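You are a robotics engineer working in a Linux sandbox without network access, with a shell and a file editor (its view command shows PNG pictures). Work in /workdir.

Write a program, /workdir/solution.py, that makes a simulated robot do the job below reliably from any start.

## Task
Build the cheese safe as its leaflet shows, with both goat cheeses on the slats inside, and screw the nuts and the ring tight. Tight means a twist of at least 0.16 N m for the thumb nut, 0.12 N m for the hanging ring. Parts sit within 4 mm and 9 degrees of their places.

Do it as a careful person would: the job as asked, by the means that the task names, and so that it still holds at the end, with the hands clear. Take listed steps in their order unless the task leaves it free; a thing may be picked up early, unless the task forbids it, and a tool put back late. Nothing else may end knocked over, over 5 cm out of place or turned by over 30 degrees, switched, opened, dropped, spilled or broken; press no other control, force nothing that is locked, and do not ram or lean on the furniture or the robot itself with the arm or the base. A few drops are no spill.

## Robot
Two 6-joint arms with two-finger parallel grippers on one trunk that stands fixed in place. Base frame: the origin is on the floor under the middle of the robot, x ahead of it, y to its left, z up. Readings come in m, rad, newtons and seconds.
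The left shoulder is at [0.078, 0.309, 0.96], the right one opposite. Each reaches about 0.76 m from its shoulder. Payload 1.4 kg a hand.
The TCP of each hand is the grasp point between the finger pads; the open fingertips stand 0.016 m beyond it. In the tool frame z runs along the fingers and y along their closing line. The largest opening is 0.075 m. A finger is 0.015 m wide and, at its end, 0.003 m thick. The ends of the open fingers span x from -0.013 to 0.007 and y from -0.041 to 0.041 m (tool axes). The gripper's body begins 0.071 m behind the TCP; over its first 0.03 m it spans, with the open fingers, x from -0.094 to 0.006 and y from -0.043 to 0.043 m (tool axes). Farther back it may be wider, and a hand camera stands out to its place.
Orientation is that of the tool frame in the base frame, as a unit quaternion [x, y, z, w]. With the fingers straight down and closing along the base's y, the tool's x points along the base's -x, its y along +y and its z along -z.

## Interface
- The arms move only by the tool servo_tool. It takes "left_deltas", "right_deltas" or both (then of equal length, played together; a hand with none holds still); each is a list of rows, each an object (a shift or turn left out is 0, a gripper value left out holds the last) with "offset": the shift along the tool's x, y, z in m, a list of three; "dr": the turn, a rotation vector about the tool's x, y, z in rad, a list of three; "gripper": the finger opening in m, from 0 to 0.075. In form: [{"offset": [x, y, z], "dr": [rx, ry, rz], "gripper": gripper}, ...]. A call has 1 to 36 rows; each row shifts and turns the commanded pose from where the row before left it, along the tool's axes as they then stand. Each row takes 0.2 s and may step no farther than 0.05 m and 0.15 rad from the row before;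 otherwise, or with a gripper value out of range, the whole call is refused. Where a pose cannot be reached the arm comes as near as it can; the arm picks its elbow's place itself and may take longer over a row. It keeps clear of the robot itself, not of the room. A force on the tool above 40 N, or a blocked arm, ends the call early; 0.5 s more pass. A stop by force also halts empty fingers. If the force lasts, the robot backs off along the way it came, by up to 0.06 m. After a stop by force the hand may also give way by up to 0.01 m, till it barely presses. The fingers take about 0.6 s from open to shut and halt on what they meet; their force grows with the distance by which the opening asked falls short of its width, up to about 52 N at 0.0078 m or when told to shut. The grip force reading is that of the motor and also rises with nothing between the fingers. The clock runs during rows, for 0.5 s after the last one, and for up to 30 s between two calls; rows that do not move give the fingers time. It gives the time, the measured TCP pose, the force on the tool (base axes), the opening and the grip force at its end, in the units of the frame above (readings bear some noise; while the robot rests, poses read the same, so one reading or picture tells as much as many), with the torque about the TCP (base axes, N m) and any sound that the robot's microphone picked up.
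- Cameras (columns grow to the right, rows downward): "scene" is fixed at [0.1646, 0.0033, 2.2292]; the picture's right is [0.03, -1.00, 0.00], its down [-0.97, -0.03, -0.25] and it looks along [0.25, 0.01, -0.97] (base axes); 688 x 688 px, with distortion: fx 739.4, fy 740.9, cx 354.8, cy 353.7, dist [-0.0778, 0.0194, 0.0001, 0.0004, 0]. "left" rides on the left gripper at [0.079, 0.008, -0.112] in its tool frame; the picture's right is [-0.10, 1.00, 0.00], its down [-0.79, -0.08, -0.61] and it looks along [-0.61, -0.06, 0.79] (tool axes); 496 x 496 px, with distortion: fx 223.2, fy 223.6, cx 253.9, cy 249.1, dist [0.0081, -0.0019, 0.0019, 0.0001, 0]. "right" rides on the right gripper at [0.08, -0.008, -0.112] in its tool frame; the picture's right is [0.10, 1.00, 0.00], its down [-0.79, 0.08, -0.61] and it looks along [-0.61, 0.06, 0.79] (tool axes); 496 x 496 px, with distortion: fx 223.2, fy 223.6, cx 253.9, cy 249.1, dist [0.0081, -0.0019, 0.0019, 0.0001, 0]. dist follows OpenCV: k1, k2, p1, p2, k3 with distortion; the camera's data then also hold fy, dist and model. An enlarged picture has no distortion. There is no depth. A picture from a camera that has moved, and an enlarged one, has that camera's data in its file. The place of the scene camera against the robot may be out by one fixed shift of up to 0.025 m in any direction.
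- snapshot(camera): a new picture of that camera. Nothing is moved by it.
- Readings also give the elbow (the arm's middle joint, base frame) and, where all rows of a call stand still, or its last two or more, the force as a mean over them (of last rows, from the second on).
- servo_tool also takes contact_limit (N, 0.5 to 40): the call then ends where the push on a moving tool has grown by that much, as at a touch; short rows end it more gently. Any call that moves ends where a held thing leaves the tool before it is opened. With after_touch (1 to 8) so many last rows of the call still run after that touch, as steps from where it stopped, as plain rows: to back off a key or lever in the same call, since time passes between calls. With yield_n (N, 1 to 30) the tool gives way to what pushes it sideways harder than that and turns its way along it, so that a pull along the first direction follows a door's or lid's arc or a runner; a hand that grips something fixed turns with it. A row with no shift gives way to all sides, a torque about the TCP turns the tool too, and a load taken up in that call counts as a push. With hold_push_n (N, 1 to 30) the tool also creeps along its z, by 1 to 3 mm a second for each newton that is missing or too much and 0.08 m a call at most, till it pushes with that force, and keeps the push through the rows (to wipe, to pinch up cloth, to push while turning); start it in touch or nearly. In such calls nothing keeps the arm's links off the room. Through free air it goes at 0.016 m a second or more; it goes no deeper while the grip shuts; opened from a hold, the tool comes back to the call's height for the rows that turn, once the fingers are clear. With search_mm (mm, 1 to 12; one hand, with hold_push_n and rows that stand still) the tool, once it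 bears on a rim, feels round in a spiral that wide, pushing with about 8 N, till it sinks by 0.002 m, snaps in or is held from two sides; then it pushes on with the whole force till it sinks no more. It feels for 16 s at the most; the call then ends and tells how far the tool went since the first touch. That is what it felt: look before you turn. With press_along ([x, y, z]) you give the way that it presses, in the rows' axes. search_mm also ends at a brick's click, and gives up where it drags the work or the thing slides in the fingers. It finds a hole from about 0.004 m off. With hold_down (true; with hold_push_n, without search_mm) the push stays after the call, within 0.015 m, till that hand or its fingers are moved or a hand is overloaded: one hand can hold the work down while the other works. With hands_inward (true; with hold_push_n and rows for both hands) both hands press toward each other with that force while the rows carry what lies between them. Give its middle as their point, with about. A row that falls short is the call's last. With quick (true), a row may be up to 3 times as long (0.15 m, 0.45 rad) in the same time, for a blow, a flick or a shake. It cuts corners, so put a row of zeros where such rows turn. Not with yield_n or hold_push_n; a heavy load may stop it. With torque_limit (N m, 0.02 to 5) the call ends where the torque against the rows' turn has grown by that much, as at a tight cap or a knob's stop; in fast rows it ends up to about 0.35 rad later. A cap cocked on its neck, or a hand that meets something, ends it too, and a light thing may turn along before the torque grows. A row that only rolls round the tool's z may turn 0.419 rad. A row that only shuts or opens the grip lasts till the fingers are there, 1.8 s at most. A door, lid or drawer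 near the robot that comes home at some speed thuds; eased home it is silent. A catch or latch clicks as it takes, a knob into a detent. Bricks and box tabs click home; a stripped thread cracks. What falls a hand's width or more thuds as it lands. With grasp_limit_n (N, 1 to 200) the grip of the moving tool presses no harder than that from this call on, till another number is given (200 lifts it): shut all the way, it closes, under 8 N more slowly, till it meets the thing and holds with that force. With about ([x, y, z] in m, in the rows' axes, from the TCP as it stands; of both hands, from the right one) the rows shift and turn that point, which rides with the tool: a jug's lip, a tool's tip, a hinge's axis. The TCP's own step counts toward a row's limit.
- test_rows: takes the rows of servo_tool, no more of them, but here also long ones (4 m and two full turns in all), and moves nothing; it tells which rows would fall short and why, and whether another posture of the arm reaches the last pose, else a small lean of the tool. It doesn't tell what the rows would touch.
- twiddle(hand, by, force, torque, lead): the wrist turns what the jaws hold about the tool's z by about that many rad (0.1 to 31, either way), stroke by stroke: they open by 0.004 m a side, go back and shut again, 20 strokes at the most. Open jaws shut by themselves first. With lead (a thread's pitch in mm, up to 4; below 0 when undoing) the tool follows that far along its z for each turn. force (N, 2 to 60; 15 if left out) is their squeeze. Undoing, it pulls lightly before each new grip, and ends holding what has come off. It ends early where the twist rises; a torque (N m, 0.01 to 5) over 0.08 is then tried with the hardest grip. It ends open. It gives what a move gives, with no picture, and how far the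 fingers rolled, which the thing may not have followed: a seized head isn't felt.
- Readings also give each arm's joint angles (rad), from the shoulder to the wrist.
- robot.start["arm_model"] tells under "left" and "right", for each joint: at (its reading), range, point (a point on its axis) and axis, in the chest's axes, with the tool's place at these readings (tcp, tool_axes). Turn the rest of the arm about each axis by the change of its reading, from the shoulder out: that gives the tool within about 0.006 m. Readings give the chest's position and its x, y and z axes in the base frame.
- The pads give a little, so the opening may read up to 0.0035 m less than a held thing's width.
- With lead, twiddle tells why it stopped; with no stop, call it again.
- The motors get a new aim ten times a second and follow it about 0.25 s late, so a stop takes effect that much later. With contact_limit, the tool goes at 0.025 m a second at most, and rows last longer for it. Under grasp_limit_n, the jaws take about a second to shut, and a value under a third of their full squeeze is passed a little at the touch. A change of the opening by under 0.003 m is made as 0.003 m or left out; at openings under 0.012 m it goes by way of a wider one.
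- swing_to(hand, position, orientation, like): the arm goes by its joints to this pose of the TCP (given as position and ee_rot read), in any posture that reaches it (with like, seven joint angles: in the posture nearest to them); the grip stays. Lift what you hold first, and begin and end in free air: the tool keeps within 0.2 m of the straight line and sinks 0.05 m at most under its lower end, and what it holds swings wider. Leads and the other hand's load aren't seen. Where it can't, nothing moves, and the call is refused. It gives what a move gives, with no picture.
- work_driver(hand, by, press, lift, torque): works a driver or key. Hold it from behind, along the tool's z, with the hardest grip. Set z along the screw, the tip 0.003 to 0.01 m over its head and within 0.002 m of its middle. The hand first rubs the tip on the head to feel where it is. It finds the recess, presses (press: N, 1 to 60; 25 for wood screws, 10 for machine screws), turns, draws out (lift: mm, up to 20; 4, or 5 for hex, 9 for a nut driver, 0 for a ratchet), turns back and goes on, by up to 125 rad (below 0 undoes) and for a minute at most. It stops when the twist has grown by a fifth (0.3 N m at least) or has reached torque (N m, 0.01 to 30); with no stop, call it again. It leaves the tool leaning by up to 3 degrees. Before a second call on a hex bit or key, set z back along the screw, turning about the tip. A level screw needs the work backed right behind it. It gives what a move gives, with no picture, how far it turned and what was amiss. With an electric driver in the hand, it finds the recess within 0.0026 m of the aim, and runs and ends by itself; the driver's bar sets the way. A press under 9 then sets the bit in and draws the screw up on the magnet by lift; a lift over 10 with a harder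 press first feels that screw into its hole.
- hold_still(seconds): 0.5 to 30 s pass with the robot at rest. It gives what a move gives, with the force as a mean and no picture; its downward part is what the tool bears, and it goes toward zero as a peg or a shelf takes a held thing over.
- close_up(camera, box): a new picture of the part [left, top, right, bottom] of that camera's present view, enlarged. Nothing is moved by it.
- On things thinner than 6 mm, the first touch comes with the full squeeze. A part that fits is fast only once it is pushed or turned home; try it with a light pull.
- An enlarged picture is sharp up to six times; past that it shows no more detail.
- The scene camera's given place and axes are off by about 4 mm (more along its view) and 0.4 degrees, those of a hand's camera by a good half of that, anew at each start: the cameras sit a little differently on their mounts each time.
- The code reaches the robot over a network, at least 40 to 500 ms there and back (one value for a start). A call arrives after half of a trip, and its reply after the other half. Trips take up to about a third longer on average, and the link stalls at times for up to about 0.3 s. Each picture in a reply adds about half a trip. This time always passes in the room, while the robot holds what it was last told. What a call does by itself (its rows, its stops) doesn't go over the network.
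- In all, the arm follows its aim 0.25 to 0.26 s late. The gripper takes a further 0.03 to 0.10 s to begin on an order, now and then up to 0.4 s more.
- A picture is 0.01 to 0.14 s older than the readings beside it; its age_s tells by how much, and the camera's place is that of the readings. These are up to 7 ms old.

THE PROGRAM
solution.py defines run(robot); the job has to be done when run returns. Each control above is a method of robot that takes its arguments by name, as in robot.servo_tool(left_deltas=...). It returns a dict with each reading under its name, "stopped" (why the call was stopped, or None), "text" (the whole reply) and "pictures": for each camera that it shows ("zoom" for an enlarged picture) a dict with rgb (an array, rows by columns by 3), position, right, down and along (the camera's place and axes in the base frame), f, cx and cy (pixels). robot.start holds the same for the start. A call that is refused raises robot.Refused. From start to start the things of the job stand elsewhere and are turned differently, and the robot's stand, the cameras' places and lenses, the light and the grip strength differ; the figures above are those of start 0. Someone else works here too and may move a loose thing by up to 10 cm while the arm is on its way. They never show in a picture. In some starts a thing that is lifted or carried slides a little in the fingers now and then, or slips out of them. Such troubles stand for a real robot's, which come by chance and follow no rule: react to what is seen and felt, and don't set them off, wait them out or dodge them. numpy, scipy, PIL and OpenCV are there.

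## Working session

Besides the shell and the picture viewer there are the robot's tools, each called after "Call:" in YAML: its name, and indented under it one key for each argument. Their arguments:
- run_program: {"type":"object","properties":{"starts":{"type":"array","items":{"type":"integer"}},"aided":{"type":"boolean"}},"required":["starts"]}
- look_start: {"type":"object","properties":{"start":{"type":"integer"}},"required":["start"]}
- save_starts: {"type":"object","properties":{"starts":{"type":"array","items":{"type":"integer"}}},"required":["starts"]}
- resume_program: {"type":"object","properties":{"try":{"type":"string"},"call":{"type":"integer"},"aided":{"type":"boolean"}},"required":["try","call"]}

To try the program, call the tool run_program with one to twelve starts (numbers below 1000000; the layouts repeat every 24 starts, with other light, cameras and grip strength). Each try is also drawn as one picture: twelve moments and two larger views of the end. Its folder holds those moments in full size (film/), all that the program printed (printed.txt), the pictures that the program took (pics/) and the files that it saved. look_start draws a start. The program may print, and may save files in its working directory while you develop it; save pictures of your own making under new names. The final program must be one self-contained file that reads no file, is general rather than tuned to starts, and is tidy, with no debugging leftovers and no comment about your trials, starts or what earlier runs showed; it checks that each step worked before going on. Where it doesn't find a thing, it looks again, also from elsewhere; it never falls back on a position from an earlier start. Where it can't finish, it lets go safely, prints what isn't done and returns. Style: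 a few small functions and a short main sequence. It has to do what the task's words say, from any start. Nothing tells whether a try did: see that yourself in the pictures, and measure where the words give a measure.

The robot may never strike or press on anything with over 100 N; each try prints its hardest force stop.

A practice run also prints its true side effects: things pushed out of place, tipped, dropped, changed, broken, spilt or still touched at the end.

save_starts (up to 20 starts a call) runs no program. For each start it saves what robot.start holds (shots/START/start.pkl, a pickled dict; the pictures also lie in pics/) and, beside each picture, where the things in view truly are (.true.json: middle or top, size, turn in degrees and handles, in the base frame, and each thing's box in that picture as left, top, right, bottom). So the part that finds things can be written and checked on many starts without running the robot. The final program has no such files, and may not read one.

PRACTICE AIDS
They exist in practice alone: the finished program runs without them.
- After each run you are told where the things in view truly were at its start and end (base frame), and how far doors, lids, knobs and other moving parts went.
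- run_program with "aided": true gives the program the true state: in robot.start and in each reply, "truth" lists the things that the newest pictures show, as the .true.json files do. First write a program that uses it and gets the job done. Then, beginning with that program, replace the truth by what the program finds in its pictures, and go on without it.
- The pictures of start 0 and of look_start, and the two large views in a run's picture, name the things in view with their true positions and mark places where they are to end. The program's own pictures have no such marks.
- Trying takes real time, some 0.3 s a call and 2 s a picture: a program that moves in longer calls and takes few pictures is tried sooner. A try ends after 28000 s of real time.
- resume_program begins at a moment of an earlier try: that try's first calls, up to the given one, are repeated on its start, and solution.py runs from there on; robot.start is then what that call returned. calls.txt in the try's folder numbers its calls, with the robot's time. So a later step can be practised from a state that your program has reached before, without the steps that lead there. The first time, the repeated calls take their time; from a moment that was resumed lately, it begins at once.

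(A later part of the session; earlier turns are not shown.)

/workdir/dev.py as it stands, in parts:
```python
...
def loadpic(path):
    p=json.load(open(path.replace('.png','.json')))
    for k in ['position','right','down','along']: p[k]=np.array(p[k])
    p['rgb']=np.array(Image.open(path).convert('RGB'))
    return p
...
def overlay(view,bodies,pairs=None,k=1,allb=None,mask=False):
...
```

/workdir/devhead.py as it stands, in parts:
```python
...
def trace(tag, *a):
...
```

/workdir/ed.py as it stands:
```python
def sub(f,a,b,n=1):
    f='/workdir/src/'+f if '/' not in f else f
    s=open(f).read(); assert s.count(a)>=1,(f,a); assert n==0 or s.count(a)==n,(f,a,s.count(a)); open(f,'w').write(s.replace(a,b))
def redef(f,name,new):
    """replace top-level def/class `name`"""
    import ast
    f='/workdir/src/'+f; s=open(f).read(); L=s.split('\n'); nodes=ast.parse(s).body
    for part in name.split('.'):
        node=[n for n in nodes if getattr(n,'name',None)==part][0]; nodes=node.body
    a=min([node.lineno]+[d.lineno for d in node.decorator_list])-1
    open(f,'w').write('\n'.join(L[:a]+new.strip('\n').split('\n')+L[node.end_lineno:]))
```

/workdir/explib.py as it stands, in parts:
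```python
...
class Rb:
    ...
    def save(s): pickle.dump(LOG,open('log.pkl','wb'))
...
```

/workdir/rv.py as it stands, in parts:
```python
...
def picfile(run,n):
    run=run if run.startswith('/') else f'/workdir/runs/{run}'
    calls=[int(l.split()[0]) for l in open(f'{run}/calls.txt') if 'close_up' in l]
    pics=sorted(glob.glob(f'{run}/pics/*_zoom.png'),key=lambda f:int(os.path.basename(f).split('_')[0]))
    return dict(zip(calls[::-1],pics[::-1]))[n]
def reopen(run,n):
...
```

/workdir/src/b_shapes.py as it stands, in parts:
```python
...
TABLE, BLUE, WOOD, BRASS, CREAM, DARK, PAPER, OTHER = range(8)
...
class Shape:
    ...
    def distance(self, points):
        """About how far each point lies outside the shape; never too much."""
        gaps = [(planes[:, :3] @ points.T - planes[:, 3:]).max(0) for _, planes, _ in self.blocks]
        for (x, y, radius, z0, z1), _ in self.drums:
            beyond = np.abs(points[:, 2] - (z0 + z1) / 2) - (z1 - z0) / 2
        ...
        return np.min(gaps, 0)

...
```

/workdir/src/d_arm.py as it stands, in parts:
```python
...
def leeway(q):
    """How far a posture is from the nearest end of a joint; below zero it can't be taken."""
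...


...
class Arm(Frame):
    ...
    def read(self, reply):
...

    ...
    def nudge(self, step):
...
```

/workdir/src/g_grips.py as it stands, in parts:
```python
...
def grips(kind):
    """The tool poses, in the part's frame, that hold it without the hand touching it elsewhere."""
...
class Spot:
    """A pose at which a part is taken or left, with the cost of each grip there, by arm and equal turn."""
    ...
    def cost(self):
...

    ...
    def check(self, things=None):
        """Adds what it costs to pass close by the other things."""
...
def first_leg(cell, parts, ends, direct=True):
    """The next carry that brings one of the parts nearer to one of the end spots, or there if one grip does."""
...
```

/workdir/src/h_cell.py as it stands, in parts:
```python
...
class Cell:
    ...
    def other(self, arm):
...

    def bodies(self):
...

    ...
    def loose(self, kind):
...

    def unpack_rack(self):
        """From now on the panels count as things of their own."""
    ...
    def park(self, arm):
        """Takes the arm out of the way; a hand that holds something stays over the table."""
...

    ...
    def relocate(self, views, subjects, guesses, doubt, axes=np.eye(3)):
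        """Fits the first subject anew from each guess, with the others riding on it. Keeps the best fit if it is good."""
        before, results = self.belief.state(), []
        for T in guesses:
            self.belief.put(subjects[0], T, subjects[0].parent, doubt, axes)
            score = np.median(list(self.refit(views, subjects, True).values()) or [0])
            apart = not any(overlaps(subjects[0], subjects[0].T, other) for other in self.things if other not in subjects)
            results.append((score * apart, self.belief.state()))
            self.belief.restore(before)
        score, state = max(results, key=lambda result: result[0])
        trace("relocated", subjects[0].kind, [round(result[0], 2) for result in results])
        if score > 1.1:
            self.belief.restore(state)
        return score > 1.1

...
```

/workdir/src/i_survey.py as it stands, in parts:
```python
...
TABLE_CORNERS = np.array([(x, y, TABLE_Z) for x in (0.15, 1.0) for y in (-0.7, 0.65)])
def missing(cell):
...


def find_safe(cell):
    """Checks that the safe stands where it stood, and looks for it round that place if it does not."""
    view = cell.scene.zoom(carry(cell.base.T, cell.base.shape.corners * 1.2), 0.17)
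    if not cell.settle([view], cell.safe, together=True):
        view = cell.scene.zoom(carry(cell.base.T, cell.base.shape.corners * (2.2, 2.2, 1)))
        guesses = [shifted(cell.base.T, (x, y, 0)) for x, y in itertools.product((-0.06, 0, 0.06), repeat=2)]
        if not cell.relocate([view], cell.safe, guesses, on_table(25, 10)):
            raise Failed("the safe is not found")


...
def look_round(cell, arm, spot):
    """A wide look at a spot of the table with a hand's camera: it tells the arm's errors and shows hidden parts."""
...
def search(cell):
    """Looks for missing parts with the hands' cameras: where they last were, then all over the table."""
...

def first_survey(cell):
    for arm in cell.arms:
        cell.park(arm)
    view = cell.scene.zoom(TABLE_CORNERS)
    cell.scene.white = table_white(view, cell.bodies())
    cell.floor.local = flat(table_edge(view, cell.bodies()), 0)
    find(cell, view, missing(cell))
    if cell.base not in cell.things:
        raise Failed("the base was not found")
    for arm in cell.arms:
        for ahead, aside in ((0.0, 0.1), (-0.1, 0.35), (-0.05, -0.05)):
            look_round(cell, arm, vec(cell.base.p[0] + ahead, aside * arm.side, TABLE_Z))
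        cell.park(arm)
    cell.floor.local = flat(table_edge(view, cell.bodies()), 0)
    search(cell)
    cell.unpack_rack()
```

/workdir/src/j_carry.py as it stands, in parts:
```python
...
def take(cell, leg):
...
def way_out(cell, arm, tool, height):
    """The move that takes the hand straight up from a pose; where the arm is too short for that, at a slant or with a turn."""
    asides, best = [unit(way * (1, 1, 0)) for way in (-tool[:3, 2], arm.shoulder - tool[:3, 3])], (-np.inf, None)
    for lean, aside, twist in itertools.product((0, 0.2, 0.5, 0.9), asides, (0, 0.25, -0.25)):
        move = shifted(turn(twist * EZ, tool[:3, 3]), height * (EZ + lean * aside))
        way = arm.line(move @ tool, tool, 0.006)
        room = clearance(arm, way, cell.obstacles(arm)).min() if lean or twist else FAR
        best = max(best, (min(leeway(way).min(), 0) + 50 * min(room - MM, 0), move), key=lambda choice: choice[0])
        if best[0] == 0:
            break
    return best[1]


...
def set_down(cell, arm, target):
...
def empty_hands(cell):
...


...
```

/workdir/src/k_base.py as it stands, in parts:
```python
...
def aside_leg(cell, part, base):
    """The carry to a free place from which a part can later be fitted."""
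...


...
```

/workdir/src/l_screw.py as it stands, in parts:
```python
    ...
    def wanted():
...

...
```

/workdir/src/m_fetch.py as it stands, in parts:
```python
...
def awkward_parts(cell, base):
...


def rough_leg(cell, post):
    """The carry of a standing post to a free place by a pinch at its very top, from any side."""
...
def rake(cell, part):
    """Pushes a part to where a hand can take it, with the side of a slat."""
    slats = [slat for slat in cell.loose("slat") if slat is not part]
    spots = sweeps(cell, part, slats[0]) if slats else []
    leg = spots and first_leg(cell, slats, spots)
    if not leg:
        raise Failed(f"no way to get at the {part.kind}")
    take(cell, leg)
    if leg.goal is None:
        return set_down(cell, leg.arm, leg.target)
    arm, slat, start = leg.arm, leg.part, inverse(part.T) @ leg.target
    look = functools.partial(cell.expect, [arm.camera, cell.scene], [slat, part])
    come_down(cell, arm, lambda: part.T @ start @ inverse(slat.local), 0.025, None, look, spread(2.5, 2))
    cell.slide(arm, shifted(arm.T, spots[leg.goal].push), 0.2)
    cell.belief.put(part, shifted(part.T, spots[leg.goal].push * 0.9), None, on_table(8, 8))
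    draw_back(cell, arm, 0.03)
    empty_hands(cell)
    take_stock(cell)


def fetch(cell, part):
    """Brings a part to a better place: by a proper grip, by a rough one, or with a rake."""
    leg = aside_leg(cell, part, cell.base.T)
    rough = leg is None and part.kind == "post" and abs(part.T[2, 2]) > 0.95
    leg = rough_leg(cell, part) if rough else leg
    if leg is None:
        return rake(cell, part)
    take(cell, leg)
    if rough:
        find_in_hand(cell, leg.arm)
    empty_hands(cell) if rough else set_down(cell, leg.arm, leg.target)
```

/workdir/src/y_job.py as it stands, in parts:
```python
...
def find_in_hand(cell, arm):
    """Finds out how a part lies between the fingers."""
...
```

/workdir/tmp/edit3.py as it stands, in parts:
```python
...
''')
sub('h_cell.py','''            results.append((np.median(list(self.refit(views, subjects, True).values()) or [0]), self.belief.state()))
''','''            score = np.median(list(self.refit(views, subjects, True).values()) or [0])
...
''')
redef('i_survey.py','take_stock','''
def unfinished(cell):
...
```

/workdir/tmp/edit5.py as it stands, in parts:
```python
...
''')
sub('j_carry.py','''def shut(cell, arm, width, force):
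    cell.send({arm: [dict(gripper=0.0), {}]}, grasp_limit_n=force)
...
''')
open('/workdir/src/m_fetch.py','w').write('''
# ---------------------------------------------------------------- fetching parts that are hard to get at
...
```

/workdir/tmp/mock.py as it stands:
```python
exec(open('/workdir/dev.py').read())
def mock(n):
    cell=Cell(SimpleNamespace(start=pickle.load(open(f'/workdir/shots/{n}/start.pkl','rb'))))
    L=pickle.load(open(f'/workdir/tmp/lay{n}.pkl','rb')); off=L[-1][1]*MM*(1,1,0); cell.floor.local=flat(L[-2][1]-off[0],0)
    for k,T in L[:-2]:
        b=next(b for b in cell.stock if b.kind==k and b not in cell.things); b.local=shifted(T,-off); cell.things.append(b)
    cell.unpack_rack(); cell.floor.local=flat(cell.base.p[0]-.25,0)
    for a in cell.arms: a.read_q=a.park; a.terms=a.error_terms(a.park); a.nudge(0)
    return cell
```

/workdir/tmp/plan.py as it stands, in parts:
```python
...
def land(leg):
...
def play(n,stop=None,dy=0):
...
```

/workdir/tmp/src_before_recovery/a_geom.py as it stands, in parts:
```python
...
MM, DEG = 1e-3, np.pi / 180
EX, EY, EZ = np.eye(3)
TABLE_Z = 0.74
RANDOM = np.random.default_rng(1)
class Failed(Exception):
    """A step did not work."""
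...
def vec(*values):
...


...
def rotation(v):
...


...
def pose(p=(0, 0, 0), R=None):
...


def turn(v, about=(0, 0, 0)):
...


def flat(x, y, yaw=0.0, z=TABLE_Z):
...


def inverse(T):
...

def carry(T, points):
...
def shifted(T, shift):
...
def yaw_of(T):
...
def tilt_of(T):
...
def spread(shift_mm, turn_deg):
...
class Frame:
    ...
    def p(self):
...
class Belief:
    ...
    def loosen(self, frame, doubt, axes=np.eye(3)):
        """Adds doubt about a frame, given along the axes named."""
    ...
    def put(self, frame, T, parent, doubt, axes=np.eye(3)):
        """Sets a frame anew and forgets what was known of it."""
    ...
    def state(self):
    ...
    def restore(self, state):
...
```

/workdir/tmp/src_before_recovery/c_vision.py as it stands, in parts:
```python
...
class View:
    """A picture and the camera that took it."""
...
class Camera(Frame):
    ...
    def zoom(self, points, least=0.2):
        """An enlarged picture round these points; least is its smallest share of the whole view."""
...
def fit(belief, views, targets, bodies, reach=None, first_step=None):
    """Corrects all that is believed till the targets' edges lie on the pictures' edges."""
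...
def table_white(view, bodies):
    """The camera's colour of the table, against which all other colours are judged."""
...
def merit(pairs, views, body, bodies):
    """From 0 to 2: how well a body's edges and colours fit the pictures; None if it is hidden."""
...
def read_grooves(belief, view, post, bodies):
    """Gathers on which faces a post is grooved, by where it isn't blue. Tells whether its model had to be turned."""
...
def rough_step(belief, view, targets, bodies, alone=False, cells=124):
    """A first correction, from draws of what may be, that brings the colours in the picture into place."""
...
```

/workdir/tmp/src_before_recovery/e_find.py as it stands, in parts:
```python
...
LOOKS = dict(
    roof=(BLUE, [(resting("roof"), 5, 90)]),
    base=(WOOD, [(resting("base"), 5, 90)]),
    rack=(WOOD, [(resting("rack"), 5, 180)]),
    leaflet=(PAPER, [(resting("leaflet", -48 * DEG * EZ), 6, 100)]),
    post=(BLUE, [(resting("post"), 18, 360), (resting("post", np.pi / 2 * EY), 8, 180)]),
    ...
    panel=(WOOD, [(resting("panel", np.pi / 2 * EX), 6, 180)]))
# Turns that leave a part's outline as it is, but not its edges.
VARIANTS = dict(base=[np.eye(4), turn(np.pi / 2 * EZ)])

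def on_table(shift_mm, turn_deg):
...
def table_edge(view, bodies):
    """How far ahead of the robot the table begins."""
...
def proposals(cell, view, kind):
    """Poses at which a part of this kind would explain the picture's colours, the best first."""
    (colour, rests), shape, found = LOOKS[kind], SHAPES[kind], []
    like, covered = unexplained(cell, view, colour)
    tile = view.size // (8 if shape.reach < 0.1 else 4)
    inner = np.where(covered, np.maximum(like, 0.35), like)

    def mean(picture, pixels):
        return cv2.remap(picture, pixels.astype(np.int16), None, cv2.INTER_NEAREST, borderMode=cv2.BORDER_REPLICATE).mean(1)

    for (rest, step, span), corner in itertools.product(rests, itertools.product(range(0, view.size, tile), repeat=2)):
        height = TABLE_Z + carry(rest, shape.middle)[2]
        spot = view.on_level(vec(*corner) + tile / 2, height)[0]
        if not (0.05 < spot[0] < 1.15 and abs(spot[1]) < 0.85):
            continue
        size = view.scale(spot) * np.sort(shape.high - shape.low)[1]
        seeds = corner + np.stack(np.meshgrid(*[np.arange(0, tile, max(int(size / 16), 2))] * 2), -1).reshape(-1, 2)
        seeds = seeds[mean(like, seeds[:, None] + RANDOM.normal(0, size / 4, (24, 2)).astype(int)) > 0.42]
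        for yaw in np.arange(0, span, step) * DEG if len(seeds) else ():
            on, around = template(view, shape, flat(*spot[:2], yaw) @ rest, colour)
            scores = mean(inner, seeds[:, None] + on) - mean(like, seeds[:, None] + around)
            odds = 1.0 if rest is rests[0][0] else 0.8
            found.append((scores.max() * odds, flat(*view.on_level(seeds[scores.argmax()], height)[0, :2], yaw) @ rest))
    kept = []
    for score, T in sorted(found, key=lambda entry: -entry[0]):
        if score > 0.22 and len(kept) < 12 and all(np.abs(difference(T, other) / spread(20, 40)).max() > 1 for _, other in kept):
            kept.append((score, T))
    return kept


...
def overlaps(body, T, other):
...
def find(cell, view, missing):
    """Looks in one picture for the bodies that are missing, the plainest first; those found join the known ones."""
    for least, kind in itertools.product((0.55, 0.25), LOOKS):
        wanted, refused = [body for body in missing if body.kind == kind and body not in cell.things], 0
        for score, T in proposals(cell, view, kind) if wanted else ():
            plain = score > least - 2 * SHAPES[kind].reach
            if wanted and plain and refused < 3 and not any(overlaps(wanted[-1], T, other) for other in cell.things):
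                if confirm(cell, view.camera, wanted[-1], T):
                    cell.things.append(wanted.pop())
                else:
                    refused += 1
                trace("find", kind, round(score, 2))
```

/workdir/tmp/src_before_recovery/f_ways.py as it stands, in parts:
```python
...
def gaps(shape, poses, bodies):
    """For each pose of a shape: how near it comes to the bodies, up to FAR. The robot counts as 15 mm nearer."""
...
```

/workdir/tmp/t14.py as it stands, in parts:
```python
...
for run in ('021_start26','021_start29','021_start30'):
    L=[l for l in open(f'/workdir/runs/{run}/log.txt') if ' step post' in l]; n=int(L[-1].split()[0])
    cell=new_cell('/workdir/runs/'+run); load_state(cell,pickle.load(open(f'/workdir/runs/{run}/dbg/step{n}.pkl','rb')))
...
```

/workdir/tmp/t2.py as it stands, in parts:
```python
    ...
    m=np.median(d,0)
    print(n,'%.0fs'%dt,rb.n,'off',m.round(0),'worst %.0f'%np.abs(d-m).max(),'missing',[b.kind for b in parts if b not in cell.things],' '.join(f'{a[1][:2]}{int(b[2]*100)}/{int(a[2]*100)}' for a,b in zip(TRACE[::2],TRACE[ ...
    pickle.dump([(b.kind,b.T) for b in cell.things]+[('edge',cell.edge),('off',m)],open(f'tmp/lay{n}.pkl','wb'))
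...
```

```bash
cd /workdir; export OMP_NUM_THREADS=1 OPENBLAS_NUM_THREADS=1; grep -E "confirm ring" runs/021_start27/log.txt | head -12; cat dev.py; python3 - <<'E'
exec(open('/workdir/rv.py').read())
import re
ns=[int(l.split()[0]) for l in open('runs/021_start27/log.txt') if 'confirm ring' in l]
ims=[cv2.resize(cv2.imread(picfile('021_start27',n)),(330,330)) for n in (ns[0],ns[3],ns[14],ns[-1])]
cv2.imwrite('tmp/a.png',np.hstack(ims))
E
```

```text
22 t10 r42 confirm ring 1.03 2
23 t10 r44 confirm ring 0.93 2
24 t10 r46 confirm ring 0.95 2
27 t44 r52 confirm ring 0.75 1
28 t44 r53 confirm ring 0.66 1
29 t44 r53 confirm ring 0.67 1
32 t52 r60 confirm ring 0.59 1
33 t52 r61 confirm ring 0.48 1
37 t67 r68 confirm ring 0 1
38 t67 r69 confirm ring 0.32 1
39 t67 r70 confirm ring 0 1
43 t86 r80 confirm ring 0.91 2
import json, pickle, glob, sys, os, time
TRACE=[]
def trace(*a): TRACE.append(a)
for _f in sorted(glob.glob('/workdir/src/[a-y]_*.py')): exec(compile(open(_f).read(),_f,'exec'))
from PIL import Image
np.set_printoptions(precision=4,suppress=True,linewidth=160)
def loadpic(path):
    p=json.load(open(path.replace('.png','.json')))
    for k in ['position','right','down','along']: p[k]=np.array(p[k])
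    p['rgb']=np.array(Image.open(path).convert('RGB'))
    return p
KIND={'grooved post':'post','gauze panel':'panel','oak slat':'slat','small goat cheese':'cheese','cheese safe roof':'roof','thumb nut':'nut'}
def truth_bodies(things):
    out=[]
    for t in things:
        k=KIND.get(t['name'])
        if k: out.append(Body(k,flat(*t['centre'][:2],t['yaw']*DEG+(np.pi/2 if k=='slat' else 0),t['foot_top_z'][0])))
    return out
def overlay(view,bodies,pairs=None,k=1,allb=None,mask=False):
    im=cv2.resize(np.ascontiguousarray(view.rgb),None,fx=k,fy=k,interpolation=cv2.INTER_CUBIC)
    def px(u): return tuple(int(v) for v in ((u+0.5)*k-0.5)*16)
    if mask:
        o=render(view,allb or bodies,2)[3]; m=np.array([b.kind in('robot','rack') for b in (allb or bodies)]+[False])[o]
        cs=cv2.findContours(cv2.resize(m.astype(np.uint8),im.shape[:2]),cv2.RETR_LIST,cv2.CHAIN_APPROX_NONE)[0]; cv2.drawContours(im,cs,-1,(255,255,0),1)
    for b in bodies:
        if b.kind=='robot' or not len(b.shape.marks): continue
        n,pix,nor,s=visible_marks(view,b,allb or bodies)
        for u,nn in zip(pix,nor):
            t=np.array([nn[1],-nn[0]])*2/k
            cv2.line(im,px(u-t),px(u+t),(0,255,0),1,cv2.LINE_AA,4)
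    return im
def sheet(ims,path,cols,size):
    rows=(len(ims)+cols-1)//cols; W=np.zeros((rows*size,cols*size,3),np.uint8)
    for i,im in enumerate(ims):
        k=size/max(im.shape[:2]); im=cv2.resize(im,None,fx=k,fy=k,interpolation=cv2.INTER_AREA)[:size,:size]
        W[(i//cols)*size:(i//cols)*size+im.shape[0],(i%cols)*size:(i%cols)*size+im.shape[1]]=im
    Image.fromarray(W).save(path)
```

View /workdir/tmp/a.png

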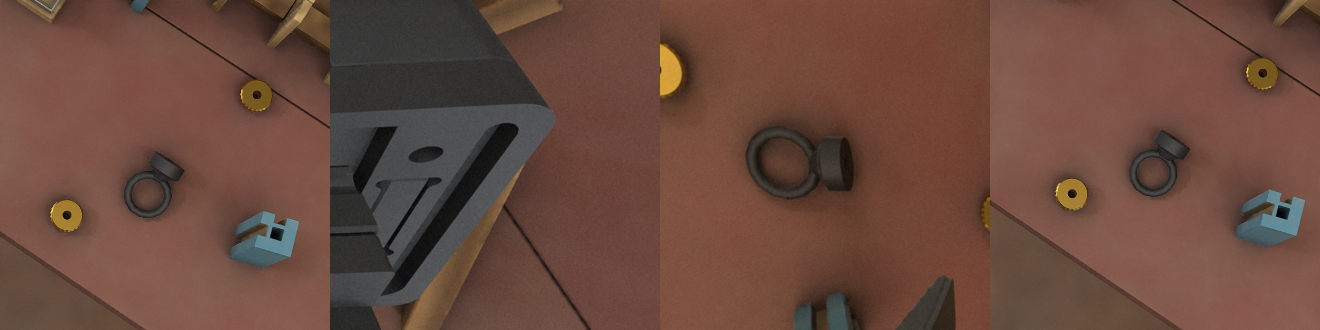

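```bash
cd /workdir; export OMP_NUM_THREADS=1 OPENBLAS_NUM_THREADS=1; cat > tmp/t17.py <<'E'
exec(open('/workdir/rv.py').read())
run='021_start27'
cell,_,_=reopen(run,95)
ring=[b for b in cell.stock if b.kind=='ring'][0]
ns=[int(l.split()[0]) for l in open(f'runs/{run}/log.txt') if 'confirm ring' in l]
v=View(loadpic(picfile(run,1 if 0 else [int(l.split()[0]) for l in open(f'runs/{run}/calls.txt') if 'close_up' in l][0])),cell.scene)
props=proposals(cell,v,'ring')
for s,T in props: print(round(s,2),T[:3,3],round(yaw_of(T@inverse(LOOKS['ring'][1][0][0]))/DEG),round(tilt_of(T)/DEG))
z=View(loadpic(picfile(run,ns[0])),cell.scene)
print('close')
t=time.time()
for s,T in proposals(cell,z,'ring'): print(round(s,2),T[:3,3],round(yaw_of(T@inverse(LOOKS['ring'][1][0][0]))/DEG),round(tilt_of(T)/DEG))
print(time.time()-t)
like=z.like[...,DARK]; ring.local=props[0][1]
Image.fromarray(np.hstack([overlay(z,[ring],None,1,cell.bodies()+[ring]),np.repeat((like*255).astype(np.uint8)[...,None],3,-1)])).save('tmp/a.png')
E
python3 tmp/t17.py
```

```text
0.38 [ 0.4 -0.3  0.7] 80 0
0.36 [ 0.4 -0.3  0.7] 0 0
0.36 [ 0.4 -0.3  0.7] 140 0
0.35 [ 0.4 -0.3  0.8] 90 106
0.29 [ 0.4 -0.3  0.8] 0 106
0.29 [ 0.4 -0.3  0.8] -90 106
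0.27 [ 0.3 -0.8  0.8] 60 106
0.26 [ 0.3 -0.8  0.8] 105 106
0.24 [ 0.4 -0.3  0.8] -165 106
0.24 [ 0.4 -0.3  0.8] -45 106
0.24 [ 0.4 -0.3  0.8] 150 106
0.23 [ 0.4 -0.3  0.8] 45 106
close
0.44 [ 0.4 -0.3  0.8] 90 106
0.36 [ 0.4 -0.3  0.7] 80 0
0.35 [ 0.4 -0.3  0.7] 160 0
0.33 [ 0.4 -0.3  0.7] 0 0
0.3 [ 0.4 -0.3  0.8] 0 106
0.27 [ 0.4 -0.3  0.8] -105 106
0.26 [ 0.4 -0.3  0.8] 165 106
0.26 [ 0.4 -0.4  0.8] 45 106
0.25 [ 0.4 -0.3  0.8] -60 106
0.24 [ 0.4 -0.4  0.8] -15 106
0.6556539535522461
```

View /workdir/tmp/a.png

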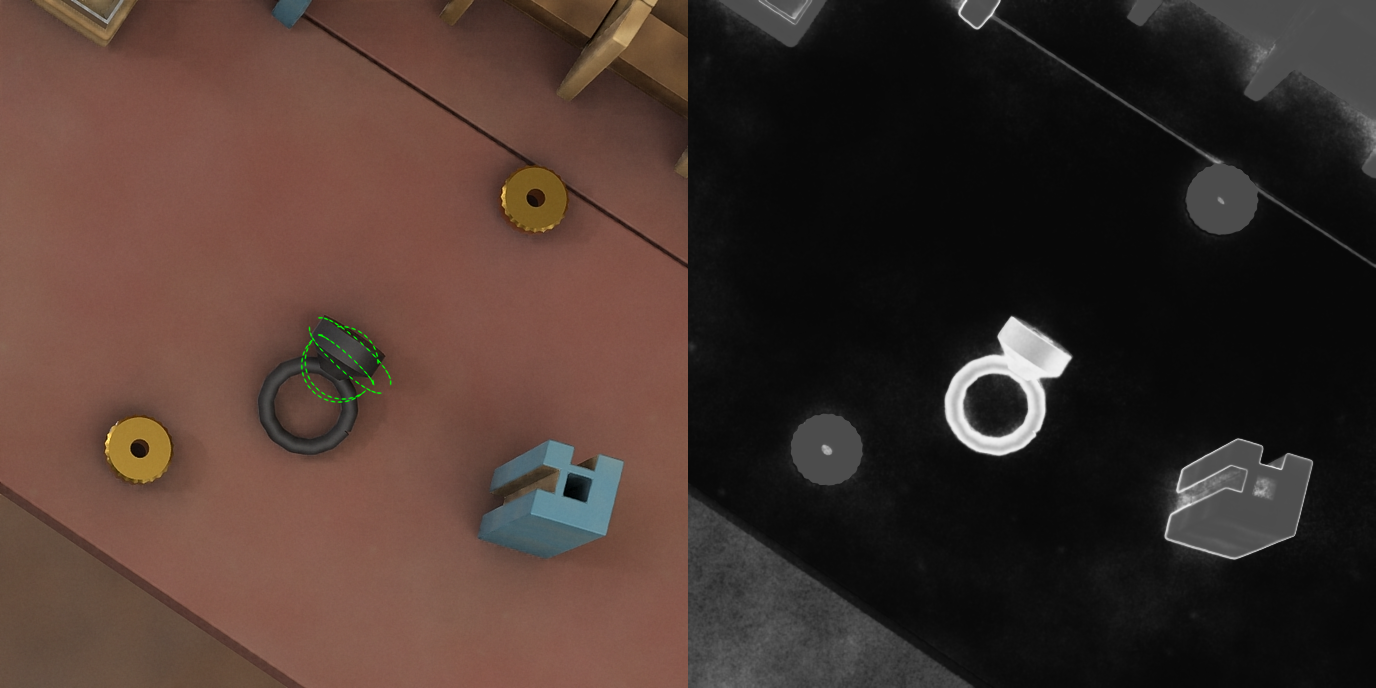

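```bash
cd /workdir; export OMP_NUM_THREADS=1 OPENBLAS_NUM_THREADS=1; cp -r src tmp/src_before_main; python3 - <<'E'
exec(open('ed.py').read())
sub('e_find.py','''        seeds = seeds[mean(like, seeds[:, None] + RANDOM.normal(0, size / 4, (24, 2)).astype(int)) > 0.42]
''','''        about = seeds[:, None] + RANDOM.normal(0, size / 4, (24, 2)).astype(int)
        seeds = seeds[(mean(like, about) > 0.42) | (mean(plain, about) > 0.2)]
''')
sub('e_find.py','''    inner = np.where(covered, np.maximum(like, 0.35), like)
''','''    inner, plain = np.where(covered, np.maximum(like, 0.35), like), np.uint8(like > 0.6)
''')
redef('e_find.py','confirm','''
def try_pose(cell, view, body, T, leaning):
    """Fits a body that is not known yet from one guess. Gives the merit and the filter's state, and undoes the fit."""
    belief, bodies, before, results = cell.belief, cell.bodies() + [body], cell.belief.state(), []
    belief.put(body, T, None, on_table(3 + 70 * body.shape.reach, 5) + leaning)
    belief.nudge(rough_step(belief, view, [body], bodies, alone=True))
    for rough in body.T @ VARIANTS.get(body.kind, np.eye(4)[None]):
        belief.restore(before)
        belief.put(body, rough, None, spread(20, 3) if body.kind == "leaflet" else on_table(40, 12) + leaning)
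        pairs, body.grooves = fit(belief, [view], [body], bodies, 3 * MM + 0.05 * body.shape.reach), np.zeros(4)
        if body.kind == "post" and read_grooves(belief, view, body, bodies):
            belief.loosen(body, on_table(5, 10) + leaning / 2)
            pairs = fit(belief, [view], [body], bodies, 3 * MM)
        results.append((merit(pairs, [view], body, bodies) or 0, belief.state()))
    belief.restore(before)
    return best_of(results)


def best_of(results):
    return max(results, key=lambda result: result[0])


def confirm(cell, camera, body, T):
    """Fits a body to a close picture round a proposed pose; it stays there if edges and colours agree."""
    view = camera.zoom(carry(T, body.shape.corners * 1.15))
    best = try_pose(cell, view, body, T, 0)
    if 0.55 < best[0] < 1.4:
        near = [other for _, other in proposals(cell, view, body.kind) if np.linalg.norm(other[:3, 3] - T[:3, 3]) < 0.02 + body.shape.reach]
        best = best_of([best] + [try_pose(cell, view, body, other, 0) for other in near[:4]])
        if 0.75 < best[0] < 1.3:
            best = best_of([best] + [try_pose(cell, view, body, other, spread((0, 0, 3), (5, 5, 0))) for other in [T] + near[:2]])
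    trace("confirm", body.kind, round(best[0], 2))
    if best[0] > 1.1:
        cell.belief.restore(best[1])
    return best[0] > 1.1
''')
sub('e_find.py','VARIANTS = dict(base=[np.eye(4), turn(np.pi / 2 * EZ)])','VARIANTS = dict(base=np.array([np.eye(4), turn(np.pi / 2 * EZ)]))')
sub('h_cell.py','score, state = max(results, key=lambda result: result[0])','score, state = best_of(results)')
sub('j_carry.py','best = max(best, (min(leeway(way).min(), 0) + 50 * min(room - MM, 0), move), key=lambda choice: choice[0])','best = best_of([best, (min(leeway(way).min(), 0) + 50 * min(room - MM, 0), move)])')
E
python3 tmp/t17.py | head -8; sed -i 's/if a\[2\]<1.25/if a[2]<1.45/' tmp/t2.py; mkdir -p tmp/layold; cp tmp/lay*.pkl tmp/layold/; (python3 tmp/t2.py $(seq 0 11) > tmp/o1.txt 2>&1 &); timeout 570 python3 tmp/t2.py $(seq 12 23) > tmp/o2.txt 2>&1; cat tmp/o1.txt tmp/o2.txt
```

```text
0.45 [ 0.4 -0.3  0.8] 90 106
0.38 [ 0.4 -0.3  0.7] 80 0
0.36 [ 0.4 -0.3  0.7] 0 0
0.36 [ 0.4 -0.3  0.7] 140 0
0.33 [ 0.4 -0.3  0.8] -90 106
0.32 [ 0.4 -0.3  0.8] 0 106
0.31 [ 0.4 -0.3  0.8] -45 106
0.31 [ 0.4 -0.3  0.8] 180 106
0 23s 20 off [-15.  17.  -0.] worst 4 missing [] sl58/140 sl47/139
1 25s 18 off [-13.  16.   0.] worst 421 missing ['post', 'post', 'post', 'nut', 'nut'] nu73/142 po33/37 po33/40 po33/38
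2 24s 20 off [ 5.  6. -0.] worst 2 missing [] ch69/140 sl60/140
3 23s 20 off [ 2. 11.  0.] worst 1 missing [] nu71/132 nu69/140 nu60/136 nu43/112
4 19s 20 off [-10.  12.   0.] worst 1 missing [] nu78/138 nu66/137 nu70/140
5 19s 20 off [-4. 13.  0.] worst 1 missing [] nu77/144 nu73/139
6 29s 20 off [-11. -12.  -0.] worst 3 missing [] ch76/143 ch67/142 nu72/134 nu67/126
7 21s 20 off [-16.  -7.   0.] worst 2 missing [] ra58/143 nu72/134 nu69/131 nu55/128
8 25s 20 off [  6. -10.   0.] worst 4 missing [] sl66/133 nu72/144 nu68/139
9 21s 20 off [-11.  13.   0.] worst 2 missing [] nu68/141 nu63/118 nu67/139 nu38/110
10 36s 20 off [-6. -3.  0.] worst 5 missing [] sl69/144 sl64/133 sl62/139 nu73/143 nu73/138 nu70/135 sl64/134
11 38s 20 off [-13.   2.  -0.] worst 55 missing [] sl74/141 sl66/140 sl64/137 sl56/137
12 31s 20 off [-9.  3.  0.] worst 2 missing [] sl66/142 sl65/142 sl63/136 nu77/144 nu74/139 nu69/137
13 26s 20 off [ 0. 11.  0.] worst 3 missing [] sl69/140 sl68/140 nu72/137 nu67/134
14 36s 20 off [13.  8.  0.] worst 2 missing [] ch69/130 ch65/130 sl60/139 sl43/135 nu68/131 nu65/124 nu73/126
15 25s 20 off [-9.  8.  0.] worst 7 missing [] sl54/142 nu74/140 ch58/144 nu47/112 nu31/120
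16 35s 20 off [  2. -13.  -0.] worst 2 missing [] po48/143 sl63/144 sl61/144 nu69/141 nu63/141
17 23s 20 off [5. 9. 0.] worst 2 missing [] sl68/144 sl65/144 nu76/137 nu76/142 nu73/133 nu58/131
18 28s 20 off [ -3. -10.   0.] worst 2 missing [] ch66/123 sl62/143 sl52/134 nu68/141
19 30s 20 off [ 0. 10.  0.] worst 2 missing [] sl58/125 sl57/136 nu76/141 nu74/143 nu72/135 nu71/132
20 26s 20 off [-1. -7.  0.] worst 3 missing [] nu73/136 nu72/139 nu67/127 nu64/142
21 23s 20 off [-14.  -8.   0.] worst 2 missing [] nu77/135 nu74/136 nu67/134
22 25s 20 off [ 4. -2.  0.] worst 1 missing [] sl63/142 nu73/144
23 20s 20 off [ 1. -5.  0.] worst 3 missing [] 
```

```bash
cd /workdir; cp tmp/layold/lay1.pkl tmp/lay1.pkl; python3 - <<'E'
import pickle,numpy as np,json
np.set_printoptions(precision=3,suppress=True)
a=pickle.load(open('/workdir/tmp/lay11.pkl','rb')); b=pickle.load(open('/workdir/tmp/layold/lay11.pkl','rb'))
for k,T in a[:-2]:
    print(k,T[:3,3],'%.0f'%(1e3*min(np.linalg.norm(T[:3,3]-U[:3,3]) for j,U in b[:-2] if j==k)),end='; ')
print()
for t in json.load(open('/workdir/shots/11/pics/000_scene.true.json'))['things']: print(t['name'],t['centre'],end='; ')
E
```

```text
roof [0.644 0.249 0.74 ] 1; base [0.557 0.002 0.74 ] 1; rack [ 0.606 -0.268  0.74 ] 1; leaflet [ 0.857 -0.063  0.732] 2; post [ 0.459 -0.189  0.74 ] 1; post [ 0.5   -0.395  0.74 ] 2; post [ 0.767 -0.336  0.74 ] 2; post [ 0.694 -0.148  0.74 ] 2; cheese [0.375 0.099 0.74 ] 1; cheese [0.39  0.221 0.74 ] 1; slat [0.398 0.483 0.74 ] 1; slat [0.432 0.298 0.745] 7; slat [0.5   0.412 0.74 ] 1; nut [ 0.421 -0.111  0.74 ] 2; nut [ 0.346 -0.306  0.74 ] 1; nut [ 0.516 -0.154  0.74 ] 1; nut [0.479 0.212 0.74 ] 1; ring [ 0.431 -0.279  0.756] 1; slat [0.433 0.295 0.74 ] 2; 
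grooved post [0.473, -0.191, 0.79]; gauze panel [0.62, -0.195, 0.793]; oak slat [0.41, 0.479, 0.746]; grooved post [0.707, -0.15, 0.79]; gauze panel [0.62, -0.245, 0.793]; oak slat [0.512, 0.41, 0.746]; grooved post [0.514, -0.397, 0.79]; gauze panel [0.62, -0.295, 0.793]; oak slat [0.454, 0.351, 0.746]; grooved post [0.781, -0.337, 0.79]; gauze panel [0.62, -0.345, 0.793]; oak slat [0.446, 0.293, 0.746]; small goat cheese [0.403, 0.218, 0.757]; small goat cheese [0.388, 0.096, 0.757]; cheese safe roof [0.656, 0.246, 0.758]; thumb nut [0.53, -0.155, 0.747]; 
```

View /workdir/tmp/lay11.png

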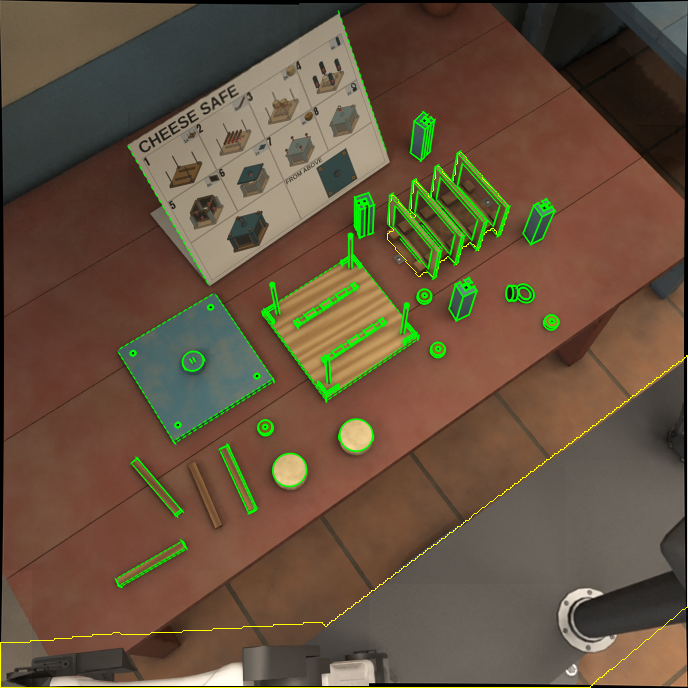

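```bash
cd /workdir; export OMP_NUM_THREADS=1 OPENBLAS_NUM_THREADS=1; python3 - <<'E'
exec(open('ed.py').read())
sub('e_find.py','''        results.append((merit(pairs, [view], body, bodies) or 0, belief.state()))
    belief.restore(before)''','''        results.append(((merit(pairs, [view], body, bodies) or 0) * stands_free(body, body.T, cell.things), belief.state()))
    belief.restore(before)''')
redef('e_find.py','confirm','''
def confirm(cell, camera, body, T):
    """Fits a body to a close picture round a proposed pose; it stays there if edges and colours agree."""
    view = camera.zoom(carry(T, body.shape.corners * 1.15))
    score, state = try_pose(cell, view, body, T, 0)
    if 0.55 < score < 1.35:
        middle = carry(T, body.shape.middle)
        near = [other for _, other in proposals(cell, view, body.kind) if np.linalg.norm(carry(other, body.shape.middle) - middle) < 0.025]
        score, state = best_of([(score, state)] + [try_pose(cell, view, body, other, 0) for other in near[:4]])
        if 0.75 < score < 1.25:
            leaning = [try_pose(cell, view, body, other, spread((0, 0, 3), (5, 5, 0))) for other in [T] + near[:2]]
            score, state = best_of([(score, state)] + [(other - 0.15, state) for other, state in leaning])
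    trace("confirm", body.kind, round(score, 2))
    if score > 1.08:
        cell.belief.restore(state)
    return score > 1.08
''')
redef('e_find.py','overlaps','''
def stands_free(body, T, others):
    """Whether a body at this pose would leave the others their room."""
    depths = [other.shape.distance(carry(inverse(other.T) @ T, body.shape.skin)) for other in others]
    return all((depth < 1.5 * MM).mean() < 0.3 and (depth < -MM).mean() < 0.15 for depth in depths)
''')
sub('e_find.py','and not any(overlaps(wanted[-1], T, other) for other in cell.things):','and stands_free(wanted[-1], T, cell.things):')
sub('h_cell.py','apart = not any(overlaps(subjects[0], subjects[0].T, other) for other in self.things if other not in subjects)','apart = stands_free(subjects[0], subjects[0].T, [other for other in self.things if other not in subjects])')
E
(python3 tmp/t2.py 0 $(seq 2 11) > tmp/o1.txt 2>&1 &); timeout 570 python3 tmp/t2.py $(seq 12 23) > tmp/o2.txt 2>&1; cat tmp/o1.txt tmp/o2.txt | cut -c1-150
```

```text
0 19s 20 off [-15.  17.  -0.] worst 4 missing [] sl58/140 sl47/135 nu70/142
2 21s 20 off [5. 6. 0.] worst 2 missing [] sl60/140 nu79/136 nu66/130
3 24s 20 off [ 3. 12. -0.] worst 1 missing ['nut'] nu71/129 nu61/135 nu43/95
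4 19s 20 off [-9. 11.  0.] worst 1 missing [] nu78/138 nu66/138 nu70/137
5 17s 20 off [-4. 12.  0.] worst 1 missing [] nu77/140 nu73/144
6 24s 20 off [-12. -13.   0.] worst 3 missing [] ch76/143 ch67/140 nu72/118 nu67/130
7 23s 20 off [-16.  -7.   0.] worst 1 missing [] ra58/144 nu72/131 nu69/133 nu55/115
8 23s 20 off [ 5. -9.  0.] worst 4 missing [] sl66/130 nu71/140 nu68/128
9 22s 22 off [-15.  11.   0.] worst 201 missing ['nut'] nu68/137 nu63/117 nu67/136 nu38/103 nu25/12 nu24/26
10 32s 20 off [-5. -2. -0.] worst 2 missing [] sl64/121 sl62/128 sl61/125 nu73/139 nu73/136 nu70/134 nu66/142
11 36s 20 off [-13.   3.   0.] worst 2 missing [] sl74/142 sl66/124 sl64/136 nu66/144 sl56/120
12 24s 20 off [-10.   3.   0.] worst 2 missing [] sl66/142 sl65/140 sl63/135 nu77/142 nu74/141 nu69/136
13 24s 20 off [ 0. 11.  0.] worst 3 missing [] sl69/140 sl68/144 nu72/120 nu67/132
14 25s 20 off [14.  8.  0.] worst 2 missing [] ch65/130 sl68/136 sl60/138 nu68/136 nu65/125 nu73/110
15 21s 20 off [-9.  9.  0.] worst 4 missing [] po52/126 ch58/142 nu71/144 nu47/113 nu31/112
16 67s 24 off [  3. -13.   0.] worst 157 missing ['post'] ba74/144 ra40/120 po47/94 po46/94 sl61/144 sl60/117 po47/91 po45/91 po45/143 po41/76 nu63/14
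17 23s 20 off [ 4.  9. -0.] worst 2 missing [] sl68/144 nu76/137 nu76/142 nu73/133 nu58/132
18 25s 20 off [ -2. -10.   0.] worst 2 missing [] sl62/134 sl62/140 nu68/130 nu72/139
19 28s 20 off [3. 9. 0.] worst 2 missing [] sl58/118 sl57/124 nu76/138 nu74/143 nu72/140 nu71/132
20 24s 20 off [-1. -6. -0.] worst 3 missing [] sl57/129 nu73/137 nu72/140 nu67/117 nu64/144
21 21s 20 off [-14.  -8.   0.] worst 2 missing [] nu77/122 nu74/130 nu67/135
22 18s 20 off [ 4. -1.  0.] worst 1 missing [] sl64/142 sl63/143 nu73/140
23 18s 20 off [ 1. -7. -0.] worst 3 missing [] nu71/135
```

View /workdir/tmp/lay16.png

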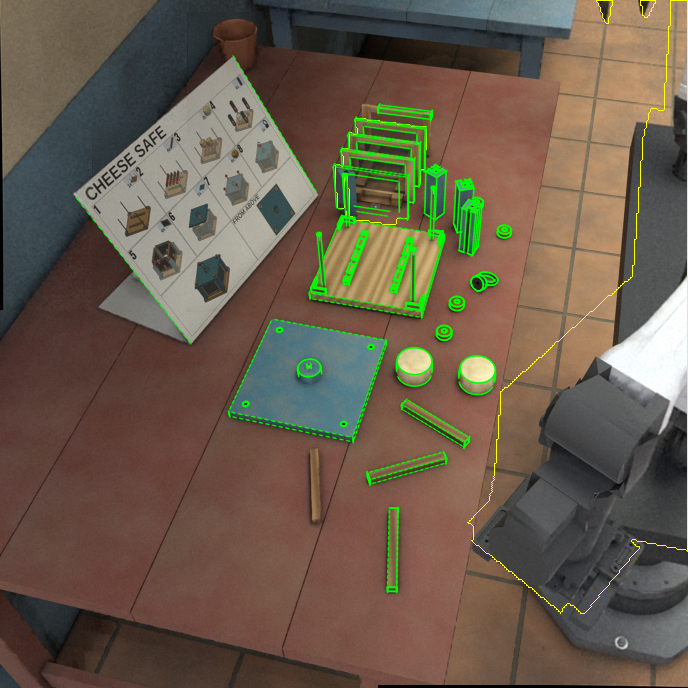

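```bash
cd /workdir; export OMP_NUM_THREADS=1 OPENBLAS_NUM_THREADS=1; python3 - <<'E'
exec(open('ed.py').read())
sub('e_find.py','''# Turns that leave a part's outline as it is, but not its edges.
VARIANTS = dict(base=np.array([np.eye(4), turn(np.pi / 2 * EZ)]))''','''# Moves after which a part looks much the same.
VARIANTS = dict(base=np.array([np.eye(4), turn(np.pi / 2 * EZ)]), rack=np.array([pose((0, y, 0)) for y in (0, 0.05, -0.05)]))''')

redef('i_survey.py','first_survey','''
def first_survey(cell):
    """Finds all things in the scene picture, and checks them with the hands' cameras."""
    for arm in cell.arms:
        cell.park(arm)
    view = cell.scene.zoom(TABLE_CORNERS)
    cell.scene.white = table_white(view, cell.bodies())
    cell.floor.local = flat(table_edge(view, cell.bodies()), 0)
    find(cell, view, missing(cell))
    for arm in cell.arms:
        for ahead, aside in ((0.25, 0.1), (0.15, 0.35), (0.2, -0.05)):
            look_round(cell, arm, vec(cell.edge + ahead, aside * arm.side, TABLE_Z))
        cell.park(arm)
    cell.floor.local = flat(table_edge(view, cell.bodies()), 0)
    search(cell)
    if not (cell.loose("base") and cell.loose("rack")):
        raise Failed("the base or the rack is not found")
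    cell.unpack_rack()
''')
sub('i_survey.py','''    find_safe(cell)
    for part in unfinished''','''    if cell.base not in cell.things:
        return
    find_safe(cell)
    for part in unfinished''')

redef('m_fetch.py','sweeps','''
def far_out(cell, T):
    return min(np.linalg.norm((T[:3, 3] - arm.shoulder)[:2]) for arm in cell.arms)


def sweeps(cell, part, slat):
    """Spots at which a slat lies behind a part, ready to push it to where it can be taken or at least nearer; each with its push."""
    middle, corners = carry(part.T, part.shape.middle), carry(part.T, part.shape.corners)
    others, spots = [body for body in cell.things if body is not part and body is not slat], []
    for heading, offset in itertools.product(np.arange(0, 360, 10) * DEG, (-0.042, 0.042)):
        way = rotation(heading * EZ) @ EX
        start = flat(*(middle - (((middle - corners) @ way).max() + 13 * MM) * way)[:2], heading + np.pi / 2, TABLE_Z + 3 * MM) @ pose(offset * EX)
        for length in (0.04, 0.07, 0.1):
            push, end = (length + 7 * MM) * way, shifted(part.T, length * way)
            spot, last = Spot(cell, slat, start, 0.025), Spot(cell, slat, shifted(start, push), 0.025)
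            swept = [(shape, np.array([shifted(T, share * push) for share in np.linspace(0, 1, 8)])) for shape, T in ((slat.shape, start), (part.shape, part.T))]
            if (spot.rough + last.rough).min() == np.inf or end[0, 3] < cell.edge + 0.025 or min(gaps(*sweep, others).min() for sweep in swept) < 4 * MM:
                break
            gain = far_out(cell, part.T) - far_out(cell, end)
            rest = min(Spot(cell, part, end).check().cost.min(), 10 - 100 * gain if gain > 0.015 and far_out(cell, end) > 0.65 else np.inf)
            if rest < 10:
                spot.check().costs += last.check().costs + 20 * length + 2 * rest
                spot.push = push
                spots.append(spot)
    return spots
''')
redef('m_fetch.py','fetch','''
def fetch(cell, part):
    """One step that brings a part to a better place: by a proper grip, by a rough one, or with a rake."""
    if leg := aside_leg(cell, part, cell.base.T):
        take(cell, leg)
        set_down(cell, leg.arm, leg.target)
    elif leg := part.kind == "post" and abs(part.T[2, 2]) > 0.95 and rough_leg(cell, part):
        take(cell, leg)
        find_in_hand(cell, leg.arm)
        empty_hands(cell)
    else:
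        rake(cell, part)


def fetch_next(cell):
    """Fetches one of the parts that would be hard to get at later."""
    empty_hands(cell)
    parts = awkward_parts(cell, cell.base.T)
    if parts:
        fetch(cell, parts[RANDOM.integers(len(parts))])
''')
sub('m_fetch.py','''        raise Failed(f"no way to get at the {part.kind}")''','''        raise Failed(f"no way to get at a {part.kind}")''')
E
cat > tmp/t18.py <<'E'
__name__='x'; exec(open('/workdir/tmp/plan.py').read())
for n in map(int,sys.argv[1:]):
  cell=play(n,'fetch'); out=[]; t0=time.time()
  for _ in range(10):
    parts=awkward_parts(cell,cell.base.T)
    if not parts: break
    part=parts[0]; tag='%s %.2f,%.2f:'%(part.kind,*part.p[:2])
    leg=aside_leg(cell,part,cell.base.T)
    if leg: land(leg); out.append(tag+'grip%.1f'%leg.cost); continue
    leg=rough_leg(cell,part) if part.kind=='post' else None
    if leg: land(leg); out.append(tag+'rough%.1f'%leg.cost); continue
    slats=[s for s in cell.loose('slat') if s is not part]; spots=sweeps(cell,part,slats[0]); leg=spots and first_leg(cell,slats,spots)
    if not leg: out.append(tag+'NONE(%d)'%len(spots)); break
    if leg.goal is None: land(leg); out.append('slat-'); continue
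    part.local=shifted(part.T,spots[leg.goal].push*.9); out.append(tag+'rake%.1f %s'%(leg.cost,(spots[leg.goal].push*1e3).round()))
  print(n,'%.0fs'%(time.time()-t0),*out,flush=True)
E
(python3 tmp/t2.py 16 7 15 > tmp/o1.txt 2>&1 &); python3 tmp/t18.py 9 12 23 14 20 11; cat tmp/o1.txt | cut -c1-150
```

```text
9 3s nut 0.77,-0.11:NONE(9)
12 7s nut 0.70,0.08:rake8.7 [13. 76.  0.]
23 8s slat 0.28,-0.07:rake9.7 [-16.  44.   0.]
14 1s
20 1s
11 1s
```

```bash
cd /workdir; export OMP_NUM_THREADS=1 OPENBLAS_NUM_THREADS=1; cat tmp/o1.txt | cut -c1-150; cat > tmp/t16.py <<'E'
__name__='x'; exec(open('/workdir/tmp/plan.py').read())
cell=play(23,'fetch'); print([(b.kind,b.p[:2].round(3).tolist()) for b in cell.things if b.kind in('nut','slat','base')], cell.edge)
cell=play(9,'fetch')
nut=max(cell.loose('nut'),key=lambda b:b.p[0]); slats=cell.loose('slat')
spots=sweeps(cell,nut,slats[0])
for s in spots: print(s.push*1e3, s.cost.min(1), np.isfinite(s.cost).sum(1))
G=grips('slat')
s=min(spots,key=lambda s:s.cost.min())
for a in (0,1):
  for k in np.flatnonzero(np.isfinite(s.cost[a])): print(a,G.tools[k][:3,3]*1e3,round(np.arccos(-G.tools[k][2,2])/DEG),s.cost[a,k], [round(Spot(cell,b,b.T).check().cost[a,k],1) for b in slats])
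E
python3 tmp/t16.py
```

```text
[('base', [0.419, -0.201]), ('slat', [0.28, -0.073]), ('slat', [0.235, 0.268]), ('slat', [0.253, 0.131]), ('slat', [0.31, 0.038]), ('nut', [0.257, 0.081]), ('nut', [0.236, -0.182]), ('nut', [0.616, -0.219]), ('nut', [0.172, -0.052])] 0.16947386385033059
[-38.5    66.684   0.   ] [inf inf] [0 0]
[-53.5     92.6647   0.    ] [inf inf] [0 0]
[-30.211   36.0041   0.    ] [inf inf] [0 0]
[-49.4946  58.9854   0.    ] [inf inf] [0 0]
[-68.7783  81.9668   0.    ] [inf inf] [0 0]
[ -8.1615 -46.286    0.    ] [inf inf] [0 0]
[-13.3709 -75.8302   0.    ] [inf inf] [0 0]
[ -18.5804 -105.3744    0.    ] [inf inf] [0 0]
[  -0. -107.    0.] [inf inf] [0 0]
```

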